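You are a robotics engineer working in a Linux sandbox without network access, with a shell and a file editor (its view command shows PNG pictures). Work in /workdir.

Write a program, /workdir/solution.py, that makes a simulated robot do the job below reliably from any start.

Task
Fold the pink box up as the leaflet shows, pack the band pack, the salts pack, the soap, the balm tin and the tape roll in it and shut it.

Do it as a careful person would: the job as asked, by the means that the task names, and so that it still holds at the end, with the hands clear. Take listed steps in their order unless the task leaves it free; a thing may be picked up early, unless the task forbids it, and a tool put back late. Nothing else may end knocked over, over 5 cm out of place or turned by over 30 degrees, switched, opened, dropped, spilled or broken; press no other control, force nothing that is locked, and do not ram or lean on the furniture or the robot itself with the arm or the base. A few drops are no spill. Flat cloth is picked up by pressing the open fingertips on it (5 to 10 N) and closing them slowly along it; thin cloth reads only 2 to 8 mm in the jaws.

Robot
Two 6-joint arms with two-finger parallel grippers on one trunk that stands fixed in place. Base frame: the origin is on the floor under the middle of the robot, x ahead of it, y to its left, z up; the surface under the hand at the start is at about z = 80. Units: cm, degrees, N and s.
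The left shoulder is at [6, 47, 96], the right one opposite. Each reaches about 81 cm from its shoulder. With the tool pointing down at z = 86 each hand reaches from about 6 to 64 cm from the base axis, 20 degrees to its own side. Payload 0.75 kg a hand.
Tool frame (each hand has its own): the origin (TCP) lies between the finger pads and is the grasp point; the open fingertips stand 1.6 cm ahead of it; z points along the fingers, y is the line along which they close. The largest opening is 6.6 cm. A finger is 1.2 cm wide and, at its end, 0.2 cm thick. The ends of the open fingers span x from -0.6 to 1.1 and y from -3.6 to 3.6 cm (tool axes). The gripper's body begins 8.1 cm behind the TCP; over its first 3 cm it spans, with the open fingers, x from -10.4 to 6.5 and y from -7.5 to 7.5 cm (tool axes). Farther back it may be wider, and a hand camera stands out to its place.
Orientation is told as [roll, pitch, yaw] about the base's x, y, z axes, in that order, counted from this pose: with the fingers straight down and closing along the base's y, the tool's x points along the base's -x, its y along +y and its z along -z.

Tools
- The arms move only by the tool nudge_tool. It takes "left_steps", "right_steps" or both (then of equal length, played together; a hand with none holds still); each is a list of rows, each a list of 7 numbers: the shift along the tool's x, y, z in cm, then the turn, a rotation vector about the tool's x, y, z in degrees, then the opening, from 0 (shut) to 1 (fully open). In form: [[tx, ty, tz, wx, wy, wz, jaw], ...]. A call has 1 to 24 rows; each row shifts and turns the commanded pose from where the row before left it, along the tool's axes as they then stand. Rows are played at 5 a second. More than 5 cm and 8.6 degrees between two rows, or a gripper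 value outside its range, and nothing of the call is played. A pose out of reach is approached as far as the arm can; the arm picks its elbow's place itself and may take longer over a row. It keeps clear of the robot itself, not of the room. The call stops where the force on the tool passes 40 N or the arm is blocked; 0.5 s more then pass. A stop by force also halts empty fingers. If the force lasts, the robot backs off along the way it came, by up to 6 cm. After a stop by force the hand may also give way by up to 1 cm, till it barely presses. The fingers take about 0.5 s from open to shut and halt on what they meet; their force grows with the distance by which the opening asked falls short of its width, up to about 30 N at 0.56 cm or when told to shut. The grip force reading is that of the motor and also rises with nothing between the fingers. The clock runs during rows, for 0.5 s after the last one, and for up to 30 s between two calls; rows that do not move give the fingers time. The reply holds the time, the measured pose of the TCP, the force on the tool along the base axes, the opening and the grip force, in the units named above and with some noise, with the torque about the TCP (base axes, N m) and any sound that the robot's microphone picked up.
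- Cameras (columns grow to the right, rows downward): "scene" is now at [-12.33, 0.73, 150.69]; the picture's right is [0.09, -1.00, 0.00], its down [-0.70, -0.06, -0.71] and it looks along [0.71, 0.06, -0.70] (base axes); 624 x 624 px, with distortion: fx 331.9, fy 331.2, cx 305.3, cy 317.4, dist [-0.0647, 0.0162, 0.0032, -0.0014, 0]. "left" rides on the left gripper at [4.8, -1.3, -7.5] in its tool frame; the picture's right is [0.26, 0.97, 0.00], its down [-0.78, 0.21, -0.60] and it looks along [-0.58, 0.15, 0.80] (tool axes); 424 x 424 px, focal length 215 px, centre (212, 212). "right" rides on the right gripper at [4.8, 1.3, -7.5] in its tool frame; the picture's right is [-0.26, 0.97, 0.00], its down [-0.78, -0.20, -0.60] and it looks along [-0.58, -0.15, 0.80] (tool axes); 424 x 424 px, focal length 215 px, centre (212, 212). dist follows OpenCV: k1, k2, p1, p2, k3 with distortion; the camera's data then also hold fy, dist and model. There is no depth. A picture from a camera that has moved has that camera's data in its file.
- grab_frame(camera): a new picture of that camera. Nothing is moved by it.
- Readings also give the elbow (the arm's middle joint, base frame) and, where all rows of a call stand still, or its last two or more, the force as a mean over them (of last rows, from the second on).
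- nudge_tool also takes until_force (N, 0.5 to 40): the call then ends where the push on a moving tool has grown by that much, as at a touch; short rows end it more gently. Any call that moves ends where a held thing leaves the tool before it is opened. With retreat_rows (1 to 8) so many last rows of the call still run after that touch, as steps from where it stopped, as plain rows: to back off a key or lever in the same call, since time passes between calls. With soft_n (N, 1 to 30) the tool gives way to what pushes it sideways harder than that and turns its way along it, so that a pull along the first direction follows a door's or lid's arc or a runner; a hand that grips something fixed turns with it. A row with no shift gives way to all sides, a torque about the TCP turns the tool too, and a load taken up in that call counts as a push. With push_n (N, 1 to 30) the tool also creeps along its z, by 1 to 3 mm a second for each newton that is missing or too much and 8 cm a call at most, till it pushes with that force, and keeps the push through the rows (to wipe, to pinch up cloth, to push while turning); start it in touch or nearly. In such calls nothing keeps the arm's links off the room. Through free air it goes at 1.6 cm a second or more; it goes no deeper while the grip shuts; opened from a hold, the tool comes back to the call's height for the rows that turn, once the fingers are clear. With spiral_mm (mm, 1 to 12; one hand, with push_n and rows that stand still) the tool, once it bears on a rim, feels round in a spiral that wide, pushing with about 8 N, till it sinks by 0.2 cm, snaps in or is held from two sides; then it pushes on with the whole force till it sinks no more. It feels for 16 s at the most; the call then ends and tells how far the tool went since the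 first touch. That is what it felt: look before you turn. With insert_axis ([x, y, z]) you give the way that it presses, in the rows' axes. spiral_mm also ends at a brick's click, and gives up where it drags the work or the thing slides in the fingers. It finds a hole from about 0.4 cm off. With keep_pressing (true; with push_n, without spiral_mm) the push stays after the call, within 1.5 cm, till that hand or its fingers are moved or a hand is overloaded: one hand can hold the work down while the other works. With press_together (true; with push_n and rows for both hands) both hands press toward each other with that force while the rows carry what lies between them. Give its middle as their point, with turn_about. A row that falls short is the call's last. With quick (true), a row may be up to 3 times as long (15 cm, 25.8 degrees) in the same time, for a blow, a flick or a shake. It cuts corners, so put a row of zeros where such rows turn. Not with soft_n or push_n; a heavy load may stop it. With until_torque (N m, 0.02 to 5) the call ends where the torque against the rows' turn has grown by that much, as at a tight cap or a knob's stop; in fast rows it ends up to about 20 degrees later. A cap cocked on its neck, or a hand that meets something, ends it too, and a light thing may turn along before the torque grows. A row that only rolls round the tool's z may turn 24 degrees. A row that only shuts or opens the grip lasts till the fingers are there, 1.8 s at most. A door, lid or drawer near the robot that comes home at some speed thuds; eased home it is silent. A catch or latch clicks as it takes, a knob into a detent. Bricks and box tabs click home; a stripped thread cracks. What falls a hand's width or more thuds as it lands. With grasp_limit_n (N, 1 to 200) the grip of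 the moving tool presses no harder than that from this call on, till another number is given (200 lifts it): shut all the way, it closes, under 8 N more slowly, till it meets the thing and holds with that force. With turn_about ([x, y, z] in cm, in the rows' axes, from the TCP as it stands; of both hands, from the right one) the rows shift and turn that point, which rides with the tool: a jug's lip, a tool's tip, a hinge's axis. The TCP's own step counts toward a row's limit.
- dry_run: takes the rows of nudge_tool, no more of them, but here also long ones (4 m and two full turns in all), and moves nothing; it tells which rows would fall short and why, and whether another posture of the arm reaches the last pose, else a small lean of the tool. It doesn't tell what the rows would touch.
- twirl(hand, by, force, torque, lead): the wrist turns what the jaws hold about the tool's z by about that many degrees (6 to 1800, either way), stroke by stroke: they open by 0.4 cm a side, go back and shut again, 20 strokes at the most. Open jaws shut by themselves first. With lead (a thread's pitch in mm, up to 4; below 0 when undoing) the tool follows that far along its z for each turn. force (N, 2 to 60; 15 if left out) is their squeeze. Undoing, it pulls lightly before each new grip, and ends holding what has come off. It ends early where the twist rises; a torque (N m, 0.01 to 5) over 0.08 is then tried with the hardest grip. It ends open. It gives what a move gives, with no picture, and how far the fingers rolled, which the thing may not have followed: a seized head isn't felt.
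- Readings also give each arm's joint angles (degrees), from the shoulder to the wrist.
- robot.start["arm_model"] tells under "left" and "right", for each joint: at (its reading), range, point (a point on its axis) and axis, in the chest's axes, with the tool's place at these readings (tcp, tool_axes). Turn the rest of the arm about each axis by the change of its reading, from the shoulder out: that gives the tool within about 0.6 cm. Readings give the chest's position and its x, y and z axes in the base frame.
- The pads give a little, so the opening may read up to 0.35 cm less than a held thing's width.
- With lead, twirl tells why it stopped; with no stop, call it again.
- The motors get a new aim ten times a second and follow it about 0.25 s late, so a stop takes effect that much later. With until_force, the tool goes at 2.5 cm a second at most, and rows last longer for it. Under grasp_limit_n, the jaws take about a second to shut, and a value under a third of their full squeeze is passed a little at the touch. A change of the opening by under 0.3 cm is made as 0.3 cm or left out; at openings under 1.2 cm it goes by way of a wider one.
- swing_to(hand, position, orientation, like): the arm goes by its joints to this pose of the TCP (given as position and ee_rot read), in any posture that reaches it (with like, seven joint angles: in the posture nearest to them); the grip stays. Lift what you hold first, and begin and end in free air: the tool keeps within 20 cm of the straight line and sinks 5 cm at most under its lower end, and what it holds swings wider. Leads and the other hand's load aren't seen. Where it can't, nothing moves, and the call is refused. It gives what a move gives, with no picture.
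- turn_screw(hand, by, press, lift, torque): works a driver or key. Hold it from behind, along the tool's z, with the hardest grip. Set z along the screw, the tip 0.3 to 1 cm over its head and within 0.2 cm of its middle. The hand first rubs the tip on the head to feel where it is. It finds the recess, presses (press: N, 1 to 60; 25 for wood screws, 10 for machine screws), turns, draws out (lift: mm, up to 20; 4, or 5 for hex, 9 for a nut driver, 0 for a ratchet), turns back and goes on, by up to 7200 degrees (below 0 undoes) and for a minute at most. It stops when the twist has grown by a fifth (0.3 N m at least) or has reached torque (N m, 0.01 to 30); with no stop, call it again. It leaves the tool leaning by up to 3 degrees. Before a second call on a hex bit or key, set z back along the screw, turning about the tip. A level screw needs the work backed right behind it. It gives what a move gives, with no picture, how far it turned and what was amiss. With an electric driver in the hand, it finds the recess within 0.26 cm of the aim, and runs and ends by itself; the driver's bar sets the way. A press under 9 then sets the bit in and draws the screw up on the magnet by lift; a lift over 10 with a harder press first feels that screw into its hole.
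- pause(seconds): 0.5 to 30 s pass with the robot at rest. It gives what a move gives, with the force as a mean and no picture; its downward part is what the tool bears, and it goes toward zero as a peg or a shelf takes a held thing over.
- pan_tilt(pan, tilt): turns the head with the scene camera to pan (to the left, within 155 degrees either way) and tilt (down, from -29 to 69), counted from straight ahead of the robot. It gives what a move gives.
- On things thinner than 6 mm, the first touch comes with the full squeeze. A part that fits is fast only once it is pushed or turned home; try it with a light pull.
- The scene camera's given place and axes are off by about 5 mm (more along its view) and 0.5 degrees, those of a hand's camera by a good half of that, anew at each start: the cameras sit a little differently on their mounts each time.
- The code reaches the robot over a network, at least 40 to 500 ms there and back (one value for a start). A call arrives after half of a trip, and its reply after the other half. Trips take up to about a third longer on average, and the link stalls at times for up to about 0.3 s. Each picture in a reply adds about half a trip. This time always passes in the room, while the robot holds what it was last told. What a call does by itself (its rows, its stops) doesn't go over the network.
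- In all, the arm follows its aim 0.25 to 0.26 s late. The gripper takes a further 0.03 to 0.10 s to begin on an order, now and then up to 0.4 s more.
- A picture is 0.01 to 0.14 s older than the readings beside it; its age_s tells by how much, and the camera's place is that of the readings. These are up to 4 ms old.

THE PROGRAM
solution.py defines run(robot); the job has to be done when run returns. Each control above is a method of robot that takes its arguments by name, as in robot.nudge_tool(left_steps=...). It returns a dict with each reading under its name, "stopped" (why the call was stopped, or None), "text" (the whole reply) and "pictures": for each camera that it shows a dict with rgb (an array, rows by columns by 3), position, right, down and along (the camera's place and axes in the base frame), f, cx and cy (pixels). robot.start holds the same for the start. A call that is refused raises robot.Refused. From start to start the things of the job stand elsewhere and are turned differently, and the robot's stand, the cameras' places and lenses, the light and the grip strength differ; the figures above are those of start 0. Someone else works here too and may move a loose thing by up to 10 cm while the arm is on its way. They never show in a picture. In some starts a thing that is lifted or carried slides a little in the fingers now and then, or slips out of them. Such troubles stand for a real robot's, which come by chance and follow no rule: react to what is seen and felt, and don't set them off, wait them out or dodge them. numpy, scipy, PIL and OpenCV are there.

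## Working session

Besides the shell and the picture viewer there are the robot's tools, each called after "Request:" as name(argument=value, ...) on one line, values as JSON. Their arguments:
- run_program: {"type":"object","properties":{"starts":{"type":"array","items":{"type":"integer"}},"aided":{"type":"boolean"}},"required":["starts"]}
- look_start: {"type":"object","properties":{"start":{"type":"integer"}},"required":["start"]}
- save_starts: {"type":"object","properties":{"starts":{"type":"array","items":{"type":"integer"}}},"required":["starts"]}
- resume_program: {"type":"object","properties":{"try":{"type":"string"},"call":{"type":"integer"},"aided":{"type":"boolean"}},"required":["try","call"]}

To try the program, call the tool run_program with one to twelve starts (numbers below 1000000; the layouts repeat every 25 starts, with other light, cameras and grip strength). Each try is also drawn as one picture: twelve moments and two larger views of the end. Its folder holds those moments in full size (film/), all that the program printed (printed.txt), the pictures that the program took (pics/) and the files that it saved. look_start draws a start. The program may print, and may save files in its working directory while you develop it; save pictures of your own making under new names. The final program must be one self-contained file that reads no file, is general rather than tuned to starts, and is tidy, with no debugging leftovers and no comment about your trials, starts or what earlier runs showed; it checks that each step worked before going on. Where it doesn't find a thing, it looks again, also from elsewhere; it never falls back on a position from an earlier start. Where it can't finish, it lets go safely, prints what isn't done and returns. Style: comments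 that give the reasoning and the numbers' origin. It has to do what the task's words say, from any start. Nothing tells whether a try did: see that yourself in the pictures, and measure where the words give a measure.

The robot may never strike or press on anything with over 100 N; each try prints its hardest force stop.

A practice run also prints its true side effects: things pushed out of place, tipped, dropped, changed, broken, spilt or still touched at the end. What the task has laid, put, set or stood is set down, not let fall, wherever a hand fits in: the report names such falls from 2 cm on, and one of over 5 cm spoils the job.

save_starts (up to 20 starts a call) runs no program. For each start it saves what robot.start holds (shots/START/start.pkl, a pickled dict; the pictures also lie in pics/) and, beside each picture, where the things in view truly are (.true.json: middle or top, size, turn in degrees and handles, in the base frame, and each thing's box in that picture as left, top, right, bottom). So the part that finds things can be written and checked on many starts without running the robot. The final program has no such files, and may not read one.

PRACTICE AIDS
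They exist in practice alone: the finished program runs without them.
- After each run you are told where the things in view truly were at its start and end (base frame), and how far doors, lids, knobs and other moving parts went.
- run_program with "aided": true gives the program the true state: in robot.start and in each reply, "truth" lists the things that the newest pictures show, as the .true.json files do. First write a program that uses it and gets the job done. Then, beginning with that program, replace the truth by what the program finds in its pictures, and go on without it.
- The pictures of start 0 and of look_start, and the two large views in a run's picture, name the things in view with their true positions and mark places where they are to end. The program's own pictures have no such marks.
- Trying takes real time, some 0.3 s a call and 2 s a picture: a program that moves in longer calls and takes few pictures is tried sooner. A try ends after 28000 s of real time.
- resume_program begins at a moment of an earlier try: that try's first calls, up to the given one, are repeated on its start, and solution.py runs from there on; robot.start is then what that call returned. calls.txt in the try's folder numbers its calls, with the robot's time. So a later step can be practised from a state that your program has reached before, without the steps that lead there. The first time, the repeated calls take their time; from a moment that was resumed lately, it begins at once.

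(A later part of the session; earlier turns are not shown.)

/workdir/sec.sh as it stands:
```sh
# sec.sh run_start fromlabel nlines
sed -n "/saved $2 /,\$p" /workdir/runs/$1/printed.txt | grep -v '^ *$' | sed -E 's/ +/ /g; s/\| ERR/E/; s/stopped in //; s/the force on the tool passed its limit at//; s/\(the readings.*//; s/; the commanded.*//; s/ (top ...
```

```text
truly, at the start (base frame, cm): pink box middle [44.6, 24.4, 80.1], turned 1.0 degrees; band pack middle [53.5, -4.4, 81.5], turned -87.0 degrees; pink box inside top [44.6, 24.6, 80.3], turned 1.0 degrees; salts pack middle [46.1, -4.2, 81.6], turned -94.0 degrees; soap middle [38.8, -4.3, 81.3], turned -88.0 degrees; balm tin middle [50.0, -14.2, 81.3], turned -90.0 degrees; tape roll middle [41.5, -14.2, 81.6], turned -90.0 degrees; dark goods tray middle [46.0, -9.0, 80.5], turned -90.0 degrees; pink box left front ear middle [31.2, 13.4, 80.1], turned to -0.0 degrees (shut 90.0, open 0.0); pink box inner wall middle [44.9, 8.2, 80.1], turned to -0.0 degrees (shut 90.0, open 0.0); pink box left side middle [31.0, 24.1, 80.1], turned to -0.0 degrees (shut 90.0, open 0.0); pink box wall top middle [44.9, 11.0, 80.1], turned to -0.0 degrees (shut 90.0, open 0.0); pink box front wall middle [44.8, 13.8, 80.1], turned to -0.0 degrees (shut 90.0, open 0.0); add key middle [63.1, -10.5, 85.9], slid to -0.0 (shut 0.0, open 0.2); start key middle [63.1, -14.5, 85.9], slid to -0.0 (shut 0.0, open 0.2); clear key middle [63.1, -18.5, 85.9], slid to -0.0 (shut 0.0, open 0.2)
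truly, at the end (base frame, cm): pink box inside top [40.7, 23.4, 80.3], turned 0.0 degrees; pink box back wall middle [40.7, 31.4, 82.6], turned to 87.7 degrees (shut 90.0, open 0.0); pink box lid middle [40.7, 23.9, 84.7], turned to 94.8 degrees (shut 90.0, open 0.0); pink box left side middle [29.6, 23.1, 82.6], turned to 91.5 degrees (shut 90.0, open 0.0); pink box wall top middle [40.8, 15.3, 85.0], turned to 90.7 degrees (shut 90.0, open 0.0); pink box right side middle [51.9, 23.2, 82.6], turned to 89.7 degrees (shut 90.0, open 0.0); pink box lid flap middle [40.8, 16.2, 82.4], turned to 84.9 degrees (shut 90.0, open 0.0); pink box inner wall middle [40.8, 15.7, 82.6], turned to 88.5 degrees (shut 90.0, open 0.0); pink box front wall middle [40.8, 15.0, 82.6], turned to 89.4 degrees (shut 90.0, open 0.0); middle bench drawer middle [55.0, 25.0, 66.8], slid to 0.0 (shut 0.0, open 36.0); dark goods tray middle [46.0, -9.1, 80.5], turned -90.0 degrees; strap ring middle [59.7, -24.5, 80.2], turned 0.0 degrees; clear key middle [61.8, -18.3, 85.9], slid to -0.0 (shut 0.0, open 0.2); start key middle [62.6, -14.4, 85.9], slid to -0.0 (shut 0.0, open 0.2); hold timer middle [62.0, -14.3, 82.9], turned -101.0 degrees
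truly, parts that move: pink box left front ear turns from 90 (shut) to 0 (open) degrees: -0 at the start, -31.6 to 143.5 on the way, 89.6 at the end; pink box inner wall turns from 90 (shut) to 0 (open) degrees: -0 at the start, -1.1 to 107.2 on the way, 88.5 at the end; pink box left side turns from 90 (shut) to 0 (open) degrees: -0 at the start, -0 to 147.5 on the way, 91.5 at the end; pink box wall top turns from 90 (shut) to 0 (open) degrees: -0 at the start, -0.3 to 147.2 on the way, 90.7 at the end; pink box front wall turns from 90 (shut) to 0 (open) degrees: -0 at the start, -0.1 to 90.8 on the way, 89.4 at the end; add key slides from 0 (shut) to 2 (open) mm: -0 at the start, -0 to -0 on the way, -0 at the end; start key slides from 0 (shut) to 2 (open) mm: -0 at the start, -0 to -0 on the way, -0 at the end; clear key slides from 0 (shut) to 2 (open) mm: -0 at the start, -0 to -0 on the way, -0 at the end

start 214: the program ran to its end; ended at 1382 s after 685 calls; force stops 7, the hardest at 51 N; side effects: none; picture: runs/088_start214/film.png
truly, at the start (base frame, cm): pink box middle [48.3, 23.1, 80.1], turned -30.0 degrees; band pack middle [52.2, -5.7, 81.5], turned -87.0 degrees; pink box inside top [48.3, 23.2, 80.3], turned -30.0 degrees; salts pack middle [44.8, -5.5, 81.6], turned -94.0 degrees; soap middle [37.5, -5.5, 81.3], turned -88.0 degrees; balm tin middle [48.7, -15.5, 81.3], turned -90.0 degrees; tape roll middle [40.2, -15.4, 81.6], turned -90.0 degrees; pink box left front ear middle [31.1, 20.6, 80.1], turned to -0.0 degrees (shut 90.0, open 0.0); pink box inner wall middle [40.2, 9.1, 80.1], turned to -0.0 degrees (shut 90.0, open 0.0); pink box wall top middle [41.5, 11.5, 80.1], turned to -0.0 degrees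 (shut 90.0, open 0.0); pink box front wall middle [42.9, 13.9, 80.1], turned to -0.0 degrees (shut 90.0, open 0.0); dark goods tray middle [44.7, -10.3, 80.5], turned -90.0 degrees; pink box left side middle [36.5, 29.9, 80.1], turned to 0.0 degrees (shut 90.0, open 0.0); pink box right front ear middle [54.7, 7.0, 80.1], turned to -0.0 degrees (shut 90.0, open 0.0); start key middle [63.1, -14.5, 85.9], slid to -0.0 (shut 0.0, open 0.2); add key middle [63.1, -10.5, 85.9], slid to -0.0 (shut 0.0, open 0.2)
truly, at the end (base frame, cm): pink box middle [40.0, 23.2, 80.2], turned -3.0 degrees; band pack middle [52.2, -5.7, 81.5], turned -87.0 degrees; pink box inside top [40.0, 23.3, 80.3], turned -3.0 degrees; salts pack middle [44.8, -5.5, 81.6], turned -94.0 degrees; soap middle [37.5, -5.5, 81.3], turned -88.0 degrees; balm tin middle [48.7, -15.5, 81.3], turned -90.0 degrees; tape roll middle [40.2, -15.4, 81.6], turned -90.0 degrees; pink box inner wall middle [39.6, 14.4, 86.1], turned to 1.5 degrees (shut 90.0, open 0.0); pink box wall top middle [39.5, 12.3, 84.3], turned to 85.7 degrees (shut 90.0, open 0.0); pink box right side middle [51.1, 22.6, 82.6], turned to 89.7 degrees (shut 90.0, open 0.0); pink box front wall middle [39.5, 13.5, 82.1], turned to 53.0 degrees (shut 90.0, open 0.0); pink box right back ear middle [48.9, 31.3, 82.6], turned to 73.8 degrees (shut 90.0, open 0.0); pink box left front ear middle [30.5, 15.1, 83.3], turned to 76.7 degrees (shut 90.0, open 0.0); pink box left side middle [28.2, 23.7, 82.5], turned to 73.7 degrees (shut 90.0, open 0.0); pink box back wall middle [40.5, 33.8, 80.2], turned to -0.0 degrees (shut 90.0, open 0.0); pink box left back ear middle [31.0, 32.4, 83.2], turned to 69.4 degrees (shut 90.0, open 0.0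)
truly, parts that move: pink box left front ear turns from 90 (shut) to 0 (open) degrees: -0 at the start, -0.1 to 136.8 on the way, 76.7 at the end; pink box inner wall turns from 90 (shut) to 0 (open) degrees: -0 at the start, -1.4 to 14.1 on the way, 1.5 at the end; pink box wall top turns from 90 (shut) to 0 (open) degrees: -0 at the start, -0 to 148.2 on the way, 85.7 at the end; pink box front wall turns from 90 (shut) to 0 (open) degrees: -0 at the start, -0.3 to 94.5 on the way, 53 at the end; pink box left side turns from 90 (shut) to 0 (open) degrees: 0 at the start, 0 to 127.7 on the way, 73.7 at the end; pink box right front ear turns from 90 (shut) to 0 (open) degrees: -0 at the start, -44.6 to 144.6 on the way, 86.8 at the end; start key slides from 0 (shut) to 2 (open) mm: -0 at the start, -0 to -0 on the way, -0 at the end; add key slides from 0 (shut) to 2 (open) mm: -0 at the start, -0 to -0 on the way, -0 at the end

start 215: the program ran to its end; ended at 1545 s after 697 calls; force stops 1, the hardest at 45 N; side effects: none; picture: runs/088_start215/film.png
truly, at the start (base frame, cm): pink box middle [45.1, 36.5, 80.1], turned -1.0 degrees; band pack middle [52.2, 6.0, 81.5], turned -85.0 degrees; pink box inside top [45.1, 36.7, 80.3], turned -1.0 degrees; salts pack middle [44.8, 6.0, 81.6], turned -92.0 degrees; soap middle [37.5, 5.7, 81.3], turned -86.0 degrees; balm tin middle [49.0, -3.9, 81.3], turned -88.0 degrees; tape roll middle [40.5, -4.1, 81.6], turned -88.0 degrees; dark goods tray middle [44.8, 1.2, 80.5], turned -88.0 degrees; pink box left front ear middle [31.3, 26.1, 80.1], turned to -0.0 degrees (shut 90.0, open 0.0); pink box left side middle [31.5, 36.8, 80.1], turned to -0.0 degrees (shut 90.0,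 open 0.0); start key middle [63.1, -4.5, 85.9], slid to -0.0 (shut 0.0, open 0.2); pink box front wall middle [44.9, 25.9, 80.1], turned to -0.0 degrees (shut 90.0, open 0.0); add key middle [63.1, -0.5, 85.9], slid to -0.0 (shut 0.0, open 0.2); clear key middle [63.1, -8.5, 85.9], slid to -0.0 (shut 0.0, open 0.2); pink box wall top middle [44.8, 23.1, 80.1], turned to -0.0 degrees (shut 90.0, open 0.0); pink box inner wall middle [44.7, 20.4, 80.1], turned to -0.0 degrees (shut 90.0, open 0.0)
truly, at the end (base frame, cm): pink box inside top [40.9, 26.7, 80.3], turned 1.0 degrees; pink box back wall middle [40.7, 34.8, 82.6], turned to 87.6 degrees (shut 90.0, open 0.0); pink box lid middle [40.8, 27.2, 84.7], turned to 94.8 degrees (shut 90.0, open 0.0); pink box left side middle [29.8, 26.4, 82.6], turned to 91.3 degrees (shut 90.0, open 0.0); pink box wall top middle [41.0, 18.7, 85.0], turned to 92.9 degrees (shut 90.0, open 0.0); pink box right side middle [52.0, 26.7, 82.6], turned to 89.7 degrees (shut 90.0, open 0.0); pink box lid flap middle [41.0, 19.5, 82.4], turned to 84.9 degrees (shut 90.0, open 0.0); pink box inner wall middle [41.0, 19.1, 82.6], turned to 86.3 degrees (shut 90.0, open 0.0); pink box front wall middle [41.0, 18.4, 82.6], turned to 89.4 degrees (shut 90.0, open 0.0); middle bench drawer middle [55.0, 35.0, 66.8], slid to 0.0 (shut 0.0, open 36.0); dark goods tray middle [44.7, 1.3, 80.5], turned -88.0 degrees; strap ring middle [59.7, -14.5, 80.2], turned 0.0 degrees
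truly, parts that move: pink box left front ear turns from 90 (shut) to 0 (open) degrees: -0 at the start, -34.9 to 137.5 on the way, 89.6 at the end; pink box left side turns from 90 (shut) to 0 (open) degrees: -0 at the start, -0 to 148.3 on the way, 91.3 at the end; start key slides from 0 (shut) to 2 (open) mm: -0 at the start, -0 to -0 on the way, -0 at the end; pink box front wall turns from 90 (shut) to 0 (open) degrees: -0 at the start, -0.1 to 90.5 on the way, 89.4 at the end; add key slides from 0 (shut) to 2 (open) mm: -0 at the start, -0 to -0 on the way, -0 at the end; clear key slides from 0 (shut) to 2 (open) mm: -0 at the start, -0 to -0 on the way, -0 at the end; pink box wall top turns from 90 (shut) to 0 (open) degrees: -0 at the start, -0.2 to 147.9 on the way, 92.9 at the end; pink box inner wall turns from 90 (shut) to 0 (open) degrees: -0 at the start, -2.4 to 109.9 on the way, 86.3 at the end

start 216: the program ran to its end; ended at 1351 s after 720 calls; force stops 0; side effects: none; picture: runs/088_start216/film.png
truly, at the start (base frame, cm): pink box middle [49.6, 24.3, 80.1], turned -3.0 degrees; band pack middle [48.5, -4.4, 81.5], turned -87.0 degrees; pink box inside top [49.6, 24.5, 80.3], turned -3.0 degrees; salts pack middle [41.1, -4.2, 81.6], turned -94.0 degrees; soap middle [33.8, -4.3, 81.3], turned -88.0 degrees; balm tin middle [45.0, -14.2, 81.3], turned -90.0 degrees; tape roll middle [36.5, -14.2, 81.6], turned -90.0 degrees; dark goods tray middle [41.0, -9.0, 80.5], turned -90.0 degrees; pink box left front ear middle [35.4, 14.3, 80.1], turned to -0.0 degrees (shut 90.0, open 0.0); pink box left side middle [36.0, 25.0, 80.1], turned to 0.0 degrees (shut 90.0, open 0.0); add key middle [58.1, -10.5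, 85.9], slid to -0.0 (shut 0.0, open 0.2); start key middle [58.1, -14.5, 85.9], slid to -0.0 (shut 0.0, open 0.2); pink box front wall middle [49.0, 13.7, 80.1], turned to -0.0 degrees (shut 90.0, open 0.0); pink box wall top middle [48.9, 10.9, 80.1], turned to -0.0 degrees (shut 90.0, open 0.0); clear key middle [58.1, -18.5, 85.9], slid to -0.0 (shut 0.0, open 0.2); hold timer middle [57.5, -14.5, 82.9], turned -90.0 degrees
truly, at the end (base frame, cm): pink box inside top [40.0, 22.2, 80.3], turned 1.0 degrees; pink box back wall middle [39.9, 30.2, 82.6], turned to 87.7 degrees (shut 90.0, open 0.0); pink box lid middle [40.0, 22.7, 84.9], turned to 93.6 degrees (shut 90.0, open 0.0); pink box left side middle [28.9, 21.9, 82.6], turned to 90.3 degrees (shut 90.0, open 0.0); pink box wall top middle [40.1, 14.1, 85.0], turned to 91.6 degrees (shut 90.0, open 0.0); pink box right side middle [51.2, 22.1, 82.6], turned to 89.7 degrees (shut 90.0, open 0.0); pink box lid flap middle [40.1, 15.0, 82.7], turned to 86.1 degrees (shut 90.0, open 0.0); pink box inner wall middle [40.1, 14.5, 82.6], turned to 87.6 degrees (shut 90.0, open 0.0); pink box front wall middle [40.1, 13.8, 82.6], turned to 89.4 degrees (shut 90.0, open 0.0); middle bench drawer middle [50.0, 25.0, 66.8], slid to 0.0 (shut 0.0, open 36.0); strap ring middle [54.7, -24.5, 80.2], turned 0.0 degrees; dark goods tray middle [41.0, -9.5, 80.5], turned -90.0 degrees; clear key middle [58.1, -18.5, 85.9], slid to -0.0 (shut 0.0, open 0.2); start key middle [58.1, -14.5, 85.9], slid to -0.0 (shut 0.0, open 0.2); hold timer middle [57.5, -14.5, 82.9], turned -90.0 degrees; add key middle [58.1, -10.5, 85.9], slid to -0.0 (shut 0.0, open 0.2)
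truly, parts that move: pink box left front ear turns from 90 (shut) to 0 (open) degrees: -0 at the start, -49.4 to 148.8 on the way, 89.6 at the end; pink box left side turns from 90 (shut) to 0 (open) degrees: 0 at the start, 0 to 151.9 on the way, 90.3 at the end; add key slides from 0 (shut) to 2 (open) mm: -0 at the start, -0 to -0 on the way, -0 at the end; start key slides from 0 (shut) to 2 (open) mm: -0 at the start, -0 to -0 on the way, -0 at the end; pink box front wall turns from 90 (shut) to 0 (open) degrees: -0 at the start, -0.2 to 90.6 on the way, 89.4 at the end; pink box wall top turns from 90 (shut) to 0 (open) degrees: -0 at the start, -0.2 to 147.7 on the way, 91.6 at the end; clear key slides from 0 (shut) to 2 (open) mm: -0 at the start, -0 to -0 on the way, -0 at the end; pink box inner wall turns from 90 (shut) to 0 (open) degrees: -0 at the start, -1.4 to 102.1 on the way, 87.6 at the end

start 220: the program ran to its end; ended at 1333 s after 710 calls; force stops 2, the hardest at 40 N; side effects: none; picture: runs/088_start220/film.png
truly, at the start (base frame, cm): pink box middle [50.5, 35.1, 80.1], turned 5.0 degrees; band pack middle [52.7, 6.0, 81.5], turned -89.0 degrees; pink box inside top [50.5, 35.3, 80.3], turned 5.0 degrees; salts pack middle [45.3, 6.6, 81.6], turned -96.0 degrees; soap middle [38.0, 6.8, 81.3], turned -90.0 degrees; balm tin middle [48.8, -3.6, 81.3], turned -92.0 degrees; tape roll middle [40.3, -3.2, 81.6], turned -92.0 degrees; dark goods tray middle [45.0, 1.8, 80.5], turned -92.0 degrees; pink box left front ear middle [37.9, 23.2, 80.1], turned to -0.0 degrees (shut 90.0, open 0.0); pink box left side middle [36.9, 33.9, 80.1], turned to 0.0 degrees (shut 90.0, open 0.0); pink box left back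 ear middle [36.0, 44.4, 80.1], turned to 0.0 degrees (shut 90.0, open 0.0); pink box front wall middle [51.5, 24.6, 80.1], turned to -0.0 degrees (shut 90.0, open 0.0); pink box wall top middle [51.7, 21.8, 80.1], turned to -0.0 degrees (shut 90.0, open 0.0); pink box inner wall middle [52.0, 19.1, 80.1], turned to -0.0 degrees (shut 90.0, open 0.0); add key middle [63.1, -0.5, 85.9], slid to -0.0 (shut 0.0, open 0.2); start key middle [63.1, -4.5, 85.9], slid to -0.0 (shut 0.0, open 0.2)
truly, at the end (base frame, cm): pink box inside top [40.9, 26.3, 80.3], turned 1.0 degrees; pink box back wall middle [40.7, 34.3, 82.6], turned to 88.2 degrees (shut 90.0, open 0.0); pink box lid middle [40.8, 26.8, 84.7], turned to 94.3 degrees (shut 90.0, open 0.0); pink box left side middle [29.8, 25.8, 82.6], turned to 91.5 degrees (shut 90.0, open 0.0); pink box wall top middle [41.1, 18.3, 85.0], turned to 93.8 degrees (shut 90.0, open 0.0); pink box right side middle [52.0, 26.4, 82.6], turned to 89.8 degrees (shut 90.0, open 0.0); pink box lid flap middle [41.0, 19.1, 82.4], turned to 85.5 degrees (shut 90.0, open 0.0); pink box inner wall middle [41.0, 18.6, 82.6], turned to 85.3 degrees (shut 90.0, open 0.0); pink box front wall middle [41.1, 17.9, 82.6], turned to 89.4 degrees (shut 90.0, open 0.0); middle bench drawer middle [55.0, 35.0, 66.8], slid to 0.0 (shut 0.0, open 36.0); dark goods tray middle [45.8, 1.2, 80.5], turned -93.0 degrees; strap ring middle [59.7, -14.5, 80.2], turned 0.0 degrees
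truly, parts that move: pink box left front ear turns from 90 (shut) to 0 (open) degrees: -0 at the start, -52.1 to 149.6 on the way, 89.6 at the end; pink box left side turns from 90 (shut) to 0 (open) degrees: 0 at the start, 0 to 152.7 on the way, 91.5 at the end; pink box left back ear turns from 90 (shut) to 0 (open) degrees: 0 at the start, -52 to 166.9 on the way, 95.8 at the end; pink box front wall turns from 90 (shut) to 0 (open) degrees: -0 at the start, -0.3 to 90.5 on the way, 89.4 at the end; pink box wall top turns from 90 (shut) to 0 (open) degrees: -0 at the start, -0 to 146.8 on the way, 93.8 at the end; pink box inner wall turns from 90 (shut) to 0 (open) degrees: -0 at the start, -0.9 to 108.4 on the way, 85.3 at the end; add key slides from 0 (shut) to 2 (open) mm: -0 at the start, -0 to -0 on the way, -0 at the end; start key slides from 0 (shut) to 2 (open) mm: -0 at the start, -0 to -0 on the way, -0 at the end

start 222: the program ran to its end; ended at 1610 s after 761 calls; force stops 0; side effects: none; picture: runs/088_start222/film.png
truly, at the start (base frame, cm): pink box middle [40.1, 24.0, 80.1], turned 11.0 degrees; band pack middle [43.1, -4.3, 81.5], turned -89.0 degrees; pink box inside top [40.1, 24.2, 80.3], turned 11.0 degrees; salts pack middle [35.7, -3.9, 81.6], turned -96.0 degrees; soap middle [28.4, -3.7, 81.3], turned -90.0 degrees; balm tin middle [39.3, -14.0, 81.3], turned -92.0 degrees; tape roll middle [30.8, -13.7, 81.6], turned -92.0 degrees; dark goods tray middle [35.5, -8.6, 80.5], turned -92.0 degrees; add key middle [53.1, -10.5, 85.9], slid to -0.0 (shut 0.0, open 0.2); start key middle [53.1, -14.5, 85.9], slid to -0.0 (shut 0.0, open 0.2); clear key middle [53.1, -18.5, 85.9], slid to -0.0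 (shut 0.0, open 0.2); hold timer middle [52.5, -14.5, 82.9], turned -90.0 degrees; strap ring middle [49.7, -24.5, 80.2], turned 0.0 degrees; pink box inner wall middle [43.2, 8.2, 80.1], turned to -0.0 degrees (shut 90.0, open 0.0); pink box left front ear middle [28.8, 10.8, 80.1], turned to -0.0 degrees (shut 90.0, open 0.0); pink box wall top middle [42.7, 10.8, 80.1], turned to -0.0 degrees (shut 90.0, open 0.0)
truly, at the end (base frame, cm): pink box inside top [39.4, 22.7, 80.3], turned 0.0 degrees; pink box back wall middle [39.4, 30.8, 82.6], turned to 87.6 degrees (shut 90.0, open 0.0); pink box lid middle [39.4, 23.2, 84.7], turned to 94.8 degrees (shut 90.0, open 0.0); pink box left side middle [28.3, 22.5, 82.6], turned to 90.8 degrees (shut 90.0, open 0.0); pink box wall top middle [39.4, 14.7, 85.0], turned to 91.5 degrees (shut 90.0, open 0.0); pink box right side middle [50.6, 22.5, 82.6], turned to 89.8 degrees (shut 90.0, open 0.0); pink box lid flap middle [39.4, 15.5, 82.4], turned to 84.9 degrees (shut 90.0, open 0.0); pink box inner wall middle [39.4, 15.0, 82.6], turned to 87.7 degrees (shut 90.0, open 0.0); pink box front wall middle [39.4, 14.3, 82.6], turned to 89.4 degrees (shut 90.0, open 0.0); middle bench drawer middle [45.0, 25.0, 66.8], slid to 0.0 (shut 0.0, open 36.0); strap ring middle [49.7, -24.5, 80.2], turned 0.0 degrees; clear key middle [53.1, -18.5, 85.9], slid to -0.0 (shut 0.0, open 0.2); start key middle [53.1, -14.5, 85.9], slid to -0.0 (shut 0.0, open 0.2); dark goods tray middle [35.5, -8.7, 80.5], turned -92.0 degrees; hold timer middle [52.5, -14.5, 82.9], turned -90.0 degrees; add key middle [53.1, -10.5, 85.9], slid to -0.0 (shut 0.0, open 0.2)
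truly, parts that move: add key slides from 0 (shut) to 2 (open) mm: -0 at the start, -0 to -0 on the way, -0 at the end; start key slides from 0 (shut) to 2 (open) mm: -0 at the start, -0 to -0 on the way, -0 at the end; clear key slides from 0 (shut) to 2 (open) mm: -0 at the start, -0 to -0 on the way, -0 at the end; pink box inner wall turns from 90 (shut) to 0 (open) degrees: -0 at the start, -1.1 to 99.9 on the way, 87.7 at the end; pink box left front ear turns from 90 (shut) to 0 (open) degrees: -0 at the start, -51.9 to 149.8 on the way, 89.6 at the end; pink box wall top turns from 90 (shut) to 0 (open) degrees: -0 at the start, -0 to 150.2 on the way, 91.5 at the end; pink box left side turns from 90 (shut) to 0 (open) degrees: 0 at the start, 0 to 152.5 on the way, 90.8 at the end; pink box left back ear turns from 90 (shut) to 0 (open) degrees: 0 at the start, -51.8 to 161.9 on the way, 89.5 at the end

start 207: the program ran to its end; ended at 1702 s after 924 calls; force stops 2, the hardest at 53 N; side effects: none; picture: runs/088_start207/film.png
truly, at the start (base frame, cm): pink box middle [56.6, 33.2, 80.1], turned 8.0 degrees; band pack middle [53.5, 5.6, 81.5], turned -87.0 degrees; pink box inside top [56.5, 33.3, 80.3], turned 8.0 degrees; salts pack middle [46.1, 5.8, 81.6], turned -94.0 degrees; soap middle [38.8, 5.7, 81.3], turned -88.0 degrees; balm tin middle [50.0, -4.2, 81.3], turned -90.0 degrees; tape roll middle [41.5, -4.2, 81.6], turned -90.0 degrees; dark goods tray middle [46.0, 1.0, 80.5], turned -90.0 degrees; pink box left front ear middle [44.7, 20.5, 80.1], turned to -0.0 degrees (shut 90.0, open 0.0); pink box left side middle [43.1, 31.2, 80.1], turned to 0.0 degrees (shut 90.0, open 0.0); start key middle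 [63.1, -4.5, 85.9], slid to -0.0 (shut 0.0, open 0.2); clear key middle [63.1, -8.5, 85.9], slid to -0.0 (shut 0.0, open 0.2); add key middle [63.1, -0.5, 85.9], slid to -0.0 (shut 0.0, open 0.2); hold timer middle [62.5, -4.5, 82.9], turned -90.0 degrees; strap ring middle [59.7, -14.5, 80.2], turned 0.0 degrees; pink box left back ear middle [41.6, 41.6, 80.1], turned to 0.0 degrees (shut 90.0, open 0.0)
truly, at the end (base frame, cm): pink box middle [43.0, 20.6, 80.1], turned 2.0 degrees; band pack middle [39.1, 23.4, 81.4], turned 8.0 degrees; pink box inside top [43.0, 20.8, 80.3], turned 2.0 degrees; salts pack middle [37.2, 18.4, 81.5], turned 2.0 degrees; soap middle [48.8, 22.8, 81.2], turned -10.0 degrees; balm tin middle [44.6, 18.0, 81.2], turned -44.0 degrees; tape roll middle [50.2, 17.7, 81.5], turned -34.0 degrees; pink box lid flap middle [42.6, 32.9, 100.7], turned to 13.7 degrees (shut 90.0, open 0.0); pink box lid middle [42.6, 32.9, 91.0], turned to 45.6 degrees (shut 90.0, open 0.0); pink box left lid wing middle [32.4, 30.8, 91.5], turned to 102.2 degrees (shut 90.0, open 0.0); pink box right lid wing middle [53.2, 31.3, 91.5], turned to 94.5 degrees (shut 90.0, open 0.0); pink box back wall middle [42.7, 30.6, 81.8], turned to 41.3 degrees (shut 90.0, open 0.0); pink box left back ear middle [34.4, 27.9, 82.5], turned to 96.6 degrees (shut 90.0, open 0.0); pink box right back ear middle [51.1, 28.4, 82.5], turned to 95.5 degrees (shut 90.0, open 0.0); pink box left side middle [31.9, 20.3, 82.6], turned to 91.6 degrees (shut 90.0, open 0.0); pink box wall top middle [43.2, 12.8, 85.0], turned to 93.2 degrees (shut 90.0, open 0.0)
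truly, parts that move: pink box left front ear turns from 90 (shut) to 0 (open) degrees: -0 at the start, -46.3 to 147 on the way, 89.6 at the end; pink box left side turns from 90 (shut) to 0 (open) degrees: 0 at the start, 0 to 151.1 on the way, 91.6 at the end; start key slides from 0 (shut) to 2 (open) mm: -0 at the start, -0 to -0 on the way, -0 at the end; clear key slides from 0 (shut) to 2 (open) mm: -0 at the start, -0 to -0 on the way, -0 at the end; add key slides from 0 (shut) to 2 (open) mm: -0 at the start, -0 to -0 on the way, -0 at the end; pink box left back ear turns from 90 (shut) to 0 (open) degrees: 0 at the start, -46.2 to 168.5 on the way, 96.6 at the end; pink box front wall turns from 90 (shut) to 0 (open) degrees: -0 at the start, -0.3 to 90.7 on the way, 89.4 at the end; pink box wall top turns from 90 (shut) to 0 (open) degrees: -0 at the start, -0 to 147.8 on the way, 93.2 at the end

start 210: the program ran to its end; ended at 1642 s after 833 calls; force stops 2, the hardest at 48 N; side effects: none; picture: runs/088_start210/film.png
truly, at the start (base frame, cm): pink box middle [48.8, 10.9, 80.1], turned -8.0 degrees; band pack middle [47.1, -16.3, 81.5], turned -87.0 degrees; pink box inside top [48.8, 11.0, 80.3], turned -8.0 degrees; salts pack middle [39.7, -16.1, 81.6], turned -94.0 degrees; soap middle [32.4, -16.1, 81.3], turned -88.0 degrees; balm tin middle [43.6, -26.1, 81.3], turned -90.0 degrees; tape roll middle [35.1, -26.1, 81.6], turned -90.0 degrees; pink box left front ear middle [33.7, 2.2, 80.1], turned to -0.0 degrees (shut 90.0, open 0.0); pink box left side middle [35.3, 12.9, 80.1], turned to 0.0 degrees (shut 90.0, open 0.0); dark goods tray middle [39.6, -20.9, 80.5], turned -90.0 degrees; pink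 box front wall middle [47.2, 0.3, 80.1], turned to -0.0 degrees (shut 90.0, open 0.0); pink box wall top middle [46.8, -2.4, 80.1], turned to -0.0 degrees (shut 90.0, open 0.0); pink box left back ear middle [36.9, 23.3, 80.1], turned to 0.0 degrees (shut 90.0, open 0.0); pink box inner wall middle [46.4, -5.1, 80.1], turned to -0.0 degrees (shut 90.0, open 0.0); add key middle [58.1, -20.5, 85.9], slid to -0.0 (shut 0.0, open 0.2); start key middle [58.1, -24.5, 85.9], slid to -0.0 (shut 0.0, open 0.2)
truly, at the end (base frame, cm): pink box inside top [40.4, 21.8, 80.3], turned -1.0 degrees; pink box back wall middle [40.5, 29.9, 82.6], turned to 87.8 degrees (shut 90.0, open 0.0); pink box lid middle [40.4, 22.3, 84.7], turned to 94.6 degrees (shut 90.0, open 0.0); pink box left side middle [29.2, 21.9, 82.6], turned to 89.9 degrees (shut 90.0, open 0.0); pink box wall top middle [40.2, 13.8, 85.0], turned to 92.0 degrees (shut 90.0, open 0.0); pink box right side middle [51.5, 21.5, 82.6], turned to 89.8 degrees (shut 90.0, open 0.0); pink box lid flap middle [40.2, 14.6, 82.4], turned to 85.1 degrees (shut 90.0, open 0.0); pink box inner wall middle [40.2, 14.2, 82.6], turned to 87.2 degrees (shut 90.0, open 0.0); pink box front wall middle [40.2, 13.5, 82.6], turned to 89.4 degrees (shut 90.0, open 0.0); dark goods tray middle [39.6, -20.9, 80.5], turned -90.0 degrees; clear key middle [58.1, -28.5, 85.9], slid to -0.0 (shut 0.0, open 0.2); strap ring middle [54.7, -34.5, 80.2], turned 0.0 degrees; start key middle [58.1, -24.5, 85.9], slid to -0.0 (shut 0.0, open 0.2); hold timer middle [57.5, -24.5, 82.9], turned -90.0 degrees; add key middle [58.1, -20.5, 85.9], slid to -0.0 (shut 0.0, open 0.2); middle bench drawer middle [50.0, 15.0, 66.8], slid to 0.0 (shut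 0.0, open 36.0)
truly, parts that move: pink box left front ear turns from 90 (shut) to 0 (open) degrees: -0 at the start, -40.9 to 147.5 on the way, 89.6 at the end; pink box left side turns from 90 (shut) to 0 (open) degrees: 0 at the start, 0 to 150 on the way, 89.9 at the end; pink box front wall turns from 90 (shut) to 0 (open) degrees: -0 at the start, -0.1 to 91.6 on the way, 89.4 at the end; pink box wall top turns from 90 (shut) to 0 (open) degrees: -0 at the start, -0 to 147.8 on the way, 92 at the end; pink box left back ear turns from 90 (shut) to 0 (open) degrees: 0 at the start, -40.9 to 171.8 on the way, 92.3 at the end; pink box inner wall turns from 90 (shut) to 0 (open) degrees: -0 at the start, -1 to 106 on the way, 87.2 at the end; add key slides from 0 (shut) to 2 (open) mm: -0 at the start, -0 to -0 on the way, -0 at the end; start key slides from 0 (shut) to 2 (open) mm: -0 at the start, -0 to -0 on the way, -0 at the end

start 212: the program ran to its end; ended at 1425 s after 817 calls; force stops 2, the hardest at 47 N; side effects: none; picture: runs/088_start212/film.png
truly, at the start (base frame, cm): pink box middle [37.5, 15.6, 80.1], turned -12.0 degrees; band pack middle [43.4, -15.1, 81.5], turned -88.0 degrees; pink box inside top [37.5, 15.8, 80.3], turned -12.0 degrees; salts pack middle [36.0, -14.8, 81.6], turned -95.0 degrees; soap middle [28.7, -14.8, 81.3], turned -89.0 degrees; balm tin middle [39.7, -24.9, 81.3], turned -91.0 degrees; tape roll middle [31.2, -24.8, 81.6], turned -91.0 degrees; pink box left front ear middle [22.0, 7.9, 80.1], turned to -0.0 degrees (shut 90.0, open 0.0); pink box front wall middle [35.3, 5.2, 80.1], turned to -0.0 degrees (shut 90.0, open 0.0); pink box wall top middle [34.7, 2.5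, 80.1], turned to -0.0 degrees (shut 90.0, open 0.0); pink box inner wall middle [34.2, -0.2, 80.1], turned to -0.0 degrees (shut 90.0, open 0.0); dark goods tray middle [35.8, -19.6, 80.5], turned -91.0 degrees; pink box left side middle [24.2, 18.4, 80.1], turned to 0.0 degrees (shut 90.0, open 0.0); start key middle [53.1, -24.5, 85.9], slid to -0.0 (shut 0.0, open 0.2); clear key middle [53.1, -28.5, 85.9], slid to -0.0 (shut 0.0, open 0.2); add key middle [53.1, -20.5, 85.9], slid to -0.0 (shut 0.0, open 0.2)
truly, at the end (base frame, cm): pink box inside top [40.4, 22.2, 80.3], turned 1.0 degrees; pink box back wall middle [40.3, 30.3, 82.6], turned to 87.7 degrees (shut 90.0, open 0.0); pink box lid middle [40.4, 22.7, 84.7], turned to 94.8 degrees (shut 90.0, open 0.0); pink box left side middle [29.3, 21.9, 82.6], turned to 90.8 degrees (shut 90.0, open 0.0); pink box wall top middle [40.5, 14.2, 85.0], turned to 94.0 degrees (shut 90.0, open 0.0); pink box right side middle [51.6, 22.2, 82.6], turned to 89.7 degrees (shut 90.0, open 0.0); pink box lid flap middle [40.5, 15.0, 82.4], turned to 84.9 degrees (shut 90.0, open 0.0); pink box inner wall middle [40.5, 14.6, 82.6], turned to 85.2 degrees (shut 90.0, open 0.0); pink box front wall middle [40.5, 13.9, 82.6], turned to 89.4 degrees (shut 90.0, open 0.0); dark goods tray middle [35.9, -19.7, 80.5], turned -91.0 degrees; clear key middle [53.1, -28.5, 85.9], slid to -0.0 (shut 0.0, open 0.2); start key middle [53.1, -24.5, 85.9], slid to -0.0 (shut 0.0, open 0.2); strap ring middle [49.7, -34.5, 80.2], turned 0.0 degrees; add key middle [53.1, -20.5, 85.9], slid to -0.0 (shut 0.0, open 0.2); hold timer middle [52.5, -24.5, 82.9], turned -90.0 degrees; middle bench drawer middle [45.0, 15.0, 66.8], slid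 to 0.0 (shut 0.0, open 36.0)
truly, parts that move: pink box left front ear turns from 90 (shut) to 0 (open) degrees: -0 at the start, -40.6 to 147.3 on the way, 89.6 at the end; pink box front wall turns from 90 (shut) to 0 (open) degrees: -0 at the start, -0.1 to 90.6 on the way, 89.4 at the end; pink box wall top turns from 90 (shut) to 0 (open) degrees: -0 at the start, -0 to 143.3 on the way, 94 at the end; pink box inner wall turns from 90 (shut) to 0 (open) degrees: -0 at the start, -1.1 to 99.8 on the way, 85.2 at the end; pink box left side turns from 90 (shut) to 0 (open) degrees: 0 at the start, 0 to 149.7 on the way, 90.8 at the end; start key slides from 0 (shut) to 2 (open) mm: -0 at the start, -0 to -0 on the way, -0 at the end; clear key slides from 0 (shut) to 2 (open) mm: -0 at the start, -0 to -0 on the way, -0 at the end; add key slides from 0 (shut) to 2 (open) mm: -0 at the start, -0 to -0 on the way, -0 at the end
```

```bash
cd /workdir; for s in 111 207; do echo "--- $s"; sh sec.sh 088_start$s packed 32 | grep -v snap; done; echo --- 212; sh sec.sh 088_start212 packed 20
```

```text
--- 111
look 710 l s261/282 h71/76 box [40.3 22.1] 0.3 ([-0.2 -0.5]) flap=66 E 
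look 713 r s260/281 h133/172 box [40.2 22.2] 0.1 ([-0.3 -0.4]) E
look 720 l s206/226 h71/76 box [40.3 22.2] 0.2 ([-0.2 -0.4]) E
 flap held err [-0.1 -0.4 -0.5] w2.4/0.0 gf 0.0 F [-2 0 -6] [40.5, 22.6]
 back up err [ 0.2 -0. -0.4] w0.2/0.0 gf 13.0 F [-8 9 -1] [40.5, 22.5] lid=12
look 734 l s207/227 h73/80 box [40.4 22.1] 0.6 ([ 0.1 -0.4]) lid=0 back=28 E
 over 50 err [-0. -0.2 0.1] w6.6/6.6 gf 0.0 F [ 7 5 -5] [40.3, 22.5] lid=2
 over 72 err [0.1 0. 0.1] w6.6/6.6 gf 0.1 F [ 8 5 -1] [40.3, 22.5] lid=6
 over 92 err [-0. 0.1 0.3] w6.6/6.6 gf 0.0 F [ 9 3 -1] [40.3, 22.5] lid=8
 over 112 err [-0. 0.4 0.3] w6.6/6.6 gf 0.1 F [ 0 2 -4] [40.3, 22.5] lid=16 back=91
 over 128 err [ 0.1 0.2 -0.5] w6.6/6.6 gf 0.1 F [-8 4 0] [40.3, 22.5] lid=36 back=91
 tucked err [ 0.1 -0.1 -0.3] w3.0/3.1 gf 3.9 F [-9 11 1] [40.3, 22.2] flap=112 lid=81 back=86
 down err [ 0.3 -0.3 1.2] w5.5/5.5 gf 0.2 F [ 8 -7 2] [40.3, 22.4] flap=58 lid=83 back=90
 pressed err [0.2 0. 0.1] w5.4/5.5 gf 0.1 F [-1 1 11] [40.2, 22.4] flap=-4 lid=92 back=87
Trying to shut the lid: the lid has sprung open again.
BADLOOK 761 l s197/255 h7/10 box [40.1 22.9] 2.7 ([0. 0.4]) flap=35 lid=44 back=61 E flap=17 lid=-11 back=11 backE+=8
BADLOOK 764 l s194/261 h8/11 box [40.1 22.8] 3.0 ([0. 0.3]) flap=110 lid=44 back=61 E flap=92 lid=-11 back=10 backE+=8
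BADLOOK 767 l s198/261 h11/12 box [40.1 22.9] 2.5 ([-0. 0.4]) flap=108 lid=43 back=62 E flap=90 lid=-12 back=11 backE+=8
look 770 l s200/270 h15/22 box [40.2 22.6] 3.3 ([0.1 0.1]) flap=100 lid=48 back=57 E flap=82 lid=-7
look 773 r s225/272 h155/217 box [40. 22.2] 0.9 ([-0.1 -0.3]) E flap=82 lid=-7
look 780 l s160/213 h23/39 box [40. 22.3] 1.1 ([-0.1 -0.2]) E lid=-6
 over 112 err [-0. 0. -0.5] w6.5/6.6 gf 0.1 F [-8 2 -2] [40.1, 22.5] flap=18 lid=60 backE-=89
 over 128 err [0.8 0.8 1.2] w6.5/6.6 gf 1.1 F [-13 20 19] [40.8, 21.8] flap=18 lid=62
Trying to shut the lid: the lid jams on its way.
look 797 l s209/268 h26/29 box [40.3 23.1] 2.8 ([-0.2 0.4]) flap=35 lid=41 back=66 E flap=17 lid=-15 back=14
look 800 r s226/268 h139/212 box [40.2 22.4] 0.9 ([-0.3 -0.3]) E flap=17 lid=-15
look 806 l s171/211 h15/26 box [40.2 22.5] 1.4 ([-0.3 -0.2]) E back=12 lid=-15
 over 112 err [ 0.1 -0. -0.3] w6.5/6.6 gf 0.0 F [-8 2 0] [40.5, 22.7] flap=18 lid=61
--- 207
look 668 l s252/281 h68/81 box [40.6 23.7] 1.2 ([0.3 0.1]) flap=61 E backE-=16
look 671 r s251/281 h139/178 box [40.4 23.6] 0.9 ([0.1 0. ]) E
look 678 l s199/226 h71/82 box [40.5 23.9] 0.7 ([0.2 0.1]) E backE-=16
 flap held err [ 0.3 -0.2 0.2] w2.1/0.0 gf 0.1 F [ 2 1 -4] [40.3, 23.8]
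 back up err [ 0.1 -0.1 0.1] w0.2/0.0 gf 14.4 F [-8 10 -3] [40.5, 24.1] flap=54 lid=41 side-=89
look 692 l s201/228 h71/87 box [40.6 24.4] 1.1 ([0.2 0.2]) lid=15 back=19 E flap=7 backE-=11
 over 50 err [-0.5 0. 0.4] w6.6/6.6 gf 0.3 F [ 8 5 -5] [40.4, 24.2] flap=52 lid=26 side-=89
 over 72 err [-0.2 0.1 0.4] w6.6/6.6 gf 0.8 F [10 6 -2] [40.4, 24.0] flap=52 lid=37 side-=89
 over 92 err [-0.2 0.2 0.5] w6.6/6.6 gf 0.3 F [10 4 -1] [40.4, 24.0] flap=52 lid=41 side-=90
 over 112 err [0.2 0.4 0.6] w6.6/6.6 gf 0.3 F [ 0 2 -6] [40.4, 24.0] flap=52 lid=41 side-=90
 over 128 err [0.4 0.1 0.2] w6.6/6.6 gf 0.1 F [-8 4 0] [40.4, 24.0] flap=52 lid=42 side-=90
 STOP 704 row 18 (left hand): the held thing left the tool
 tucked err [ 0.5 -0. 0.9] w3.2/3.1 gf 6.9 F [-12 14 10] [40.4, 25.4] flap=84 lid=77 side-=90 back=88
 down err [ 0.2 -0.1 0.9] w5.6/5.5 gf 0.4 F [ 9 -7 2] [40.4, 25.4] flap=47 lid=85 side-=90 back=90
 pressed err [ 0.2 -0.1 0.4] w5.5/5.5 gf 0.0 F [-1 1 15] [40.4, 25.3] flap=-2 lid=89 side-=90 back=90
Trying to shut the lid: the lid has sprung open again.
 sync r
 sync l
BADLOOK 725 l s222/272 h13/16 box [40.6 25.4] 1.8 ([0.2 0.1]) flap=110 lid=42 back=58 E flap=91 lid=-11 back=8 backE-=8 backE+=6
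BADLOOK 728 l s206/260 h11/11 box [40.6 25.4] 1.7 ([0.2 0.1]) flap=22 lid=38 back=61 E lid=-15 back=11 backE-=9 backE+=7
BADLOOK 731 l s246/279 h11/31 box [40.6 25.4] 1.8 ([0.2 0.1]) flap=100 lid=52 back=51 E flap=81 backE-=8 backE+=6
BADLOOK 734 l s241/279 h11/84 box [40.7 25.4] 1.9 ([0.3 0.1]) flap=110 lid=53 back=50 E flap=91 backE-=9 backE+=7
Trying to shut the lid: the box does not look as it should.
BADLOOK 741 l s222/273 h10/10 box [40.6 25.4] 1.7 ([0.2 0.1]) flap=110 lid=42 back=58 E flap=91 lid=-11 back=8 backE-=8 backE+=6
BADLOOK 744 l s240/276 h12/19 box [40.6 25.4] 1.7 ([0.2 0.1]) flap=106 lid=52 back=51 E flap=87 backE-=8 backE+=6
BADLOOK 747 l s200/260 h13/13 box [40.6 25.4] 1.7 ([0.2 0.1]) flap=22 lid=36 back=62 E lid=-17 back=12 backE-=8 backE+=6
look 750 l s232/275 h29/83 box [40.7 25.4] 1.5 ([0.3 0.1]) flap=105 lid=59 back=46 E flap=86 backE-=8 backE+=6
look 753 r s234/274 h144/209 box [40.6 25.4] 1.4 ([0.2 0.1]) E flap=86 backE-=8
BADLOOK 760 l s177/219 h22/56 box [40.7 25.5] 1.5 ([0.3 0.1]) E backE-=8 backE+=6
BADLOOK 763 l s177/218 h39/98 box [40.6 25.5] 1.5 ([0.2 0.1]) E backE-=8 backE+=6
BADLOOK 766 l s176/218 h46/117 box [40.6 25.5] 1.5 ([0.2 0.1]) E backE-=8 backE+=6
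--- 212
look 767 l s265/284 h70/76 box [40.7 22.2] 0.2 ([0.1 0.3]) flap=70 E 
look 770 r s261/283 h129/166 box [40.5 22.2] -0.2 ([-0.1 0.3]) E
look 777 l s213/234 h69/75 box [40.7 22.2] 0.3 ([0.1 0.2]) E
 flap held err [ 0.1 -0.1 0. ] w2.1/0.0 gf 0.1 F [-3 0 2] [40.6, 22.0] side-=91
 back up err [ 0.1 0. -0.1] w0.2/0.0 gf 14.3 F [-7 8 -1] [40.7, 22.0] flap=72 lid=11 side-=91
look 790 l s216/237 h78/83 box [40.8 22.2] 0.5 ([0.1 0.2]) lid=1 back=28 E
 over 50 err [0. 0.1 0.1] w6.6/6.6 gf 0.0 F [ 7 4 -6] [40.7, 22.0]
 over 72 err [0.1 0.2 0. ] w6.6/6.6 gf 0.2 F [ 8 4 -2] [40.7, 22.0] lid=6
 over 92 err [ 0.1 0.2 -0.1] w6.6/6.6 gf 0.1 F [10 3 -3] [40.7, 22.0] lid=8
 over 112 err [0.2 0.4 0.1] w6.6/6.6 gf 0.1 F [ 0 1 -4] [40.7, 22.0] lid=16
 over 128 err [ 0.3 0.3 -0.1] w6.6/6.6 gf 0.1 F [-8 6 0] [40.7, 22.0] lid=35 back=91
 STOP 801 row 19 (left hand): the held thing left the tool
 tucked err [ 0.1 -0.1 -0. ] w3.0/3.1 gf 3.3 F [-9 11 2] [40.5, 21.8] flap=117 lid=77 back=91
 down err [0. 0. 0.1] w5.5/5.5 gf 0.1 F [10 -8 -2] [40.4, 22.0] flap=89 lid=90 back=88
 pressed err [-0.2 0.1 -0.5] w5.5/5.5 gf 0.0 F [ 2 -1 9] [40.4, 22.0] flap=85 lid=95 back=88
 sync l
look 816 l s202/214 h54/71 box [40.7 22.3] 0.5 ([0.3 0.3]) lid=93 E backE+=7
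== saved shut call 816 t 1424.3
snap ([40.4, 22.0, 80.1], 1.0, 0) back=88 lid=95 backE-=91 backE+=91 wing-=95 side-=91 wing+=95 side+=90
```

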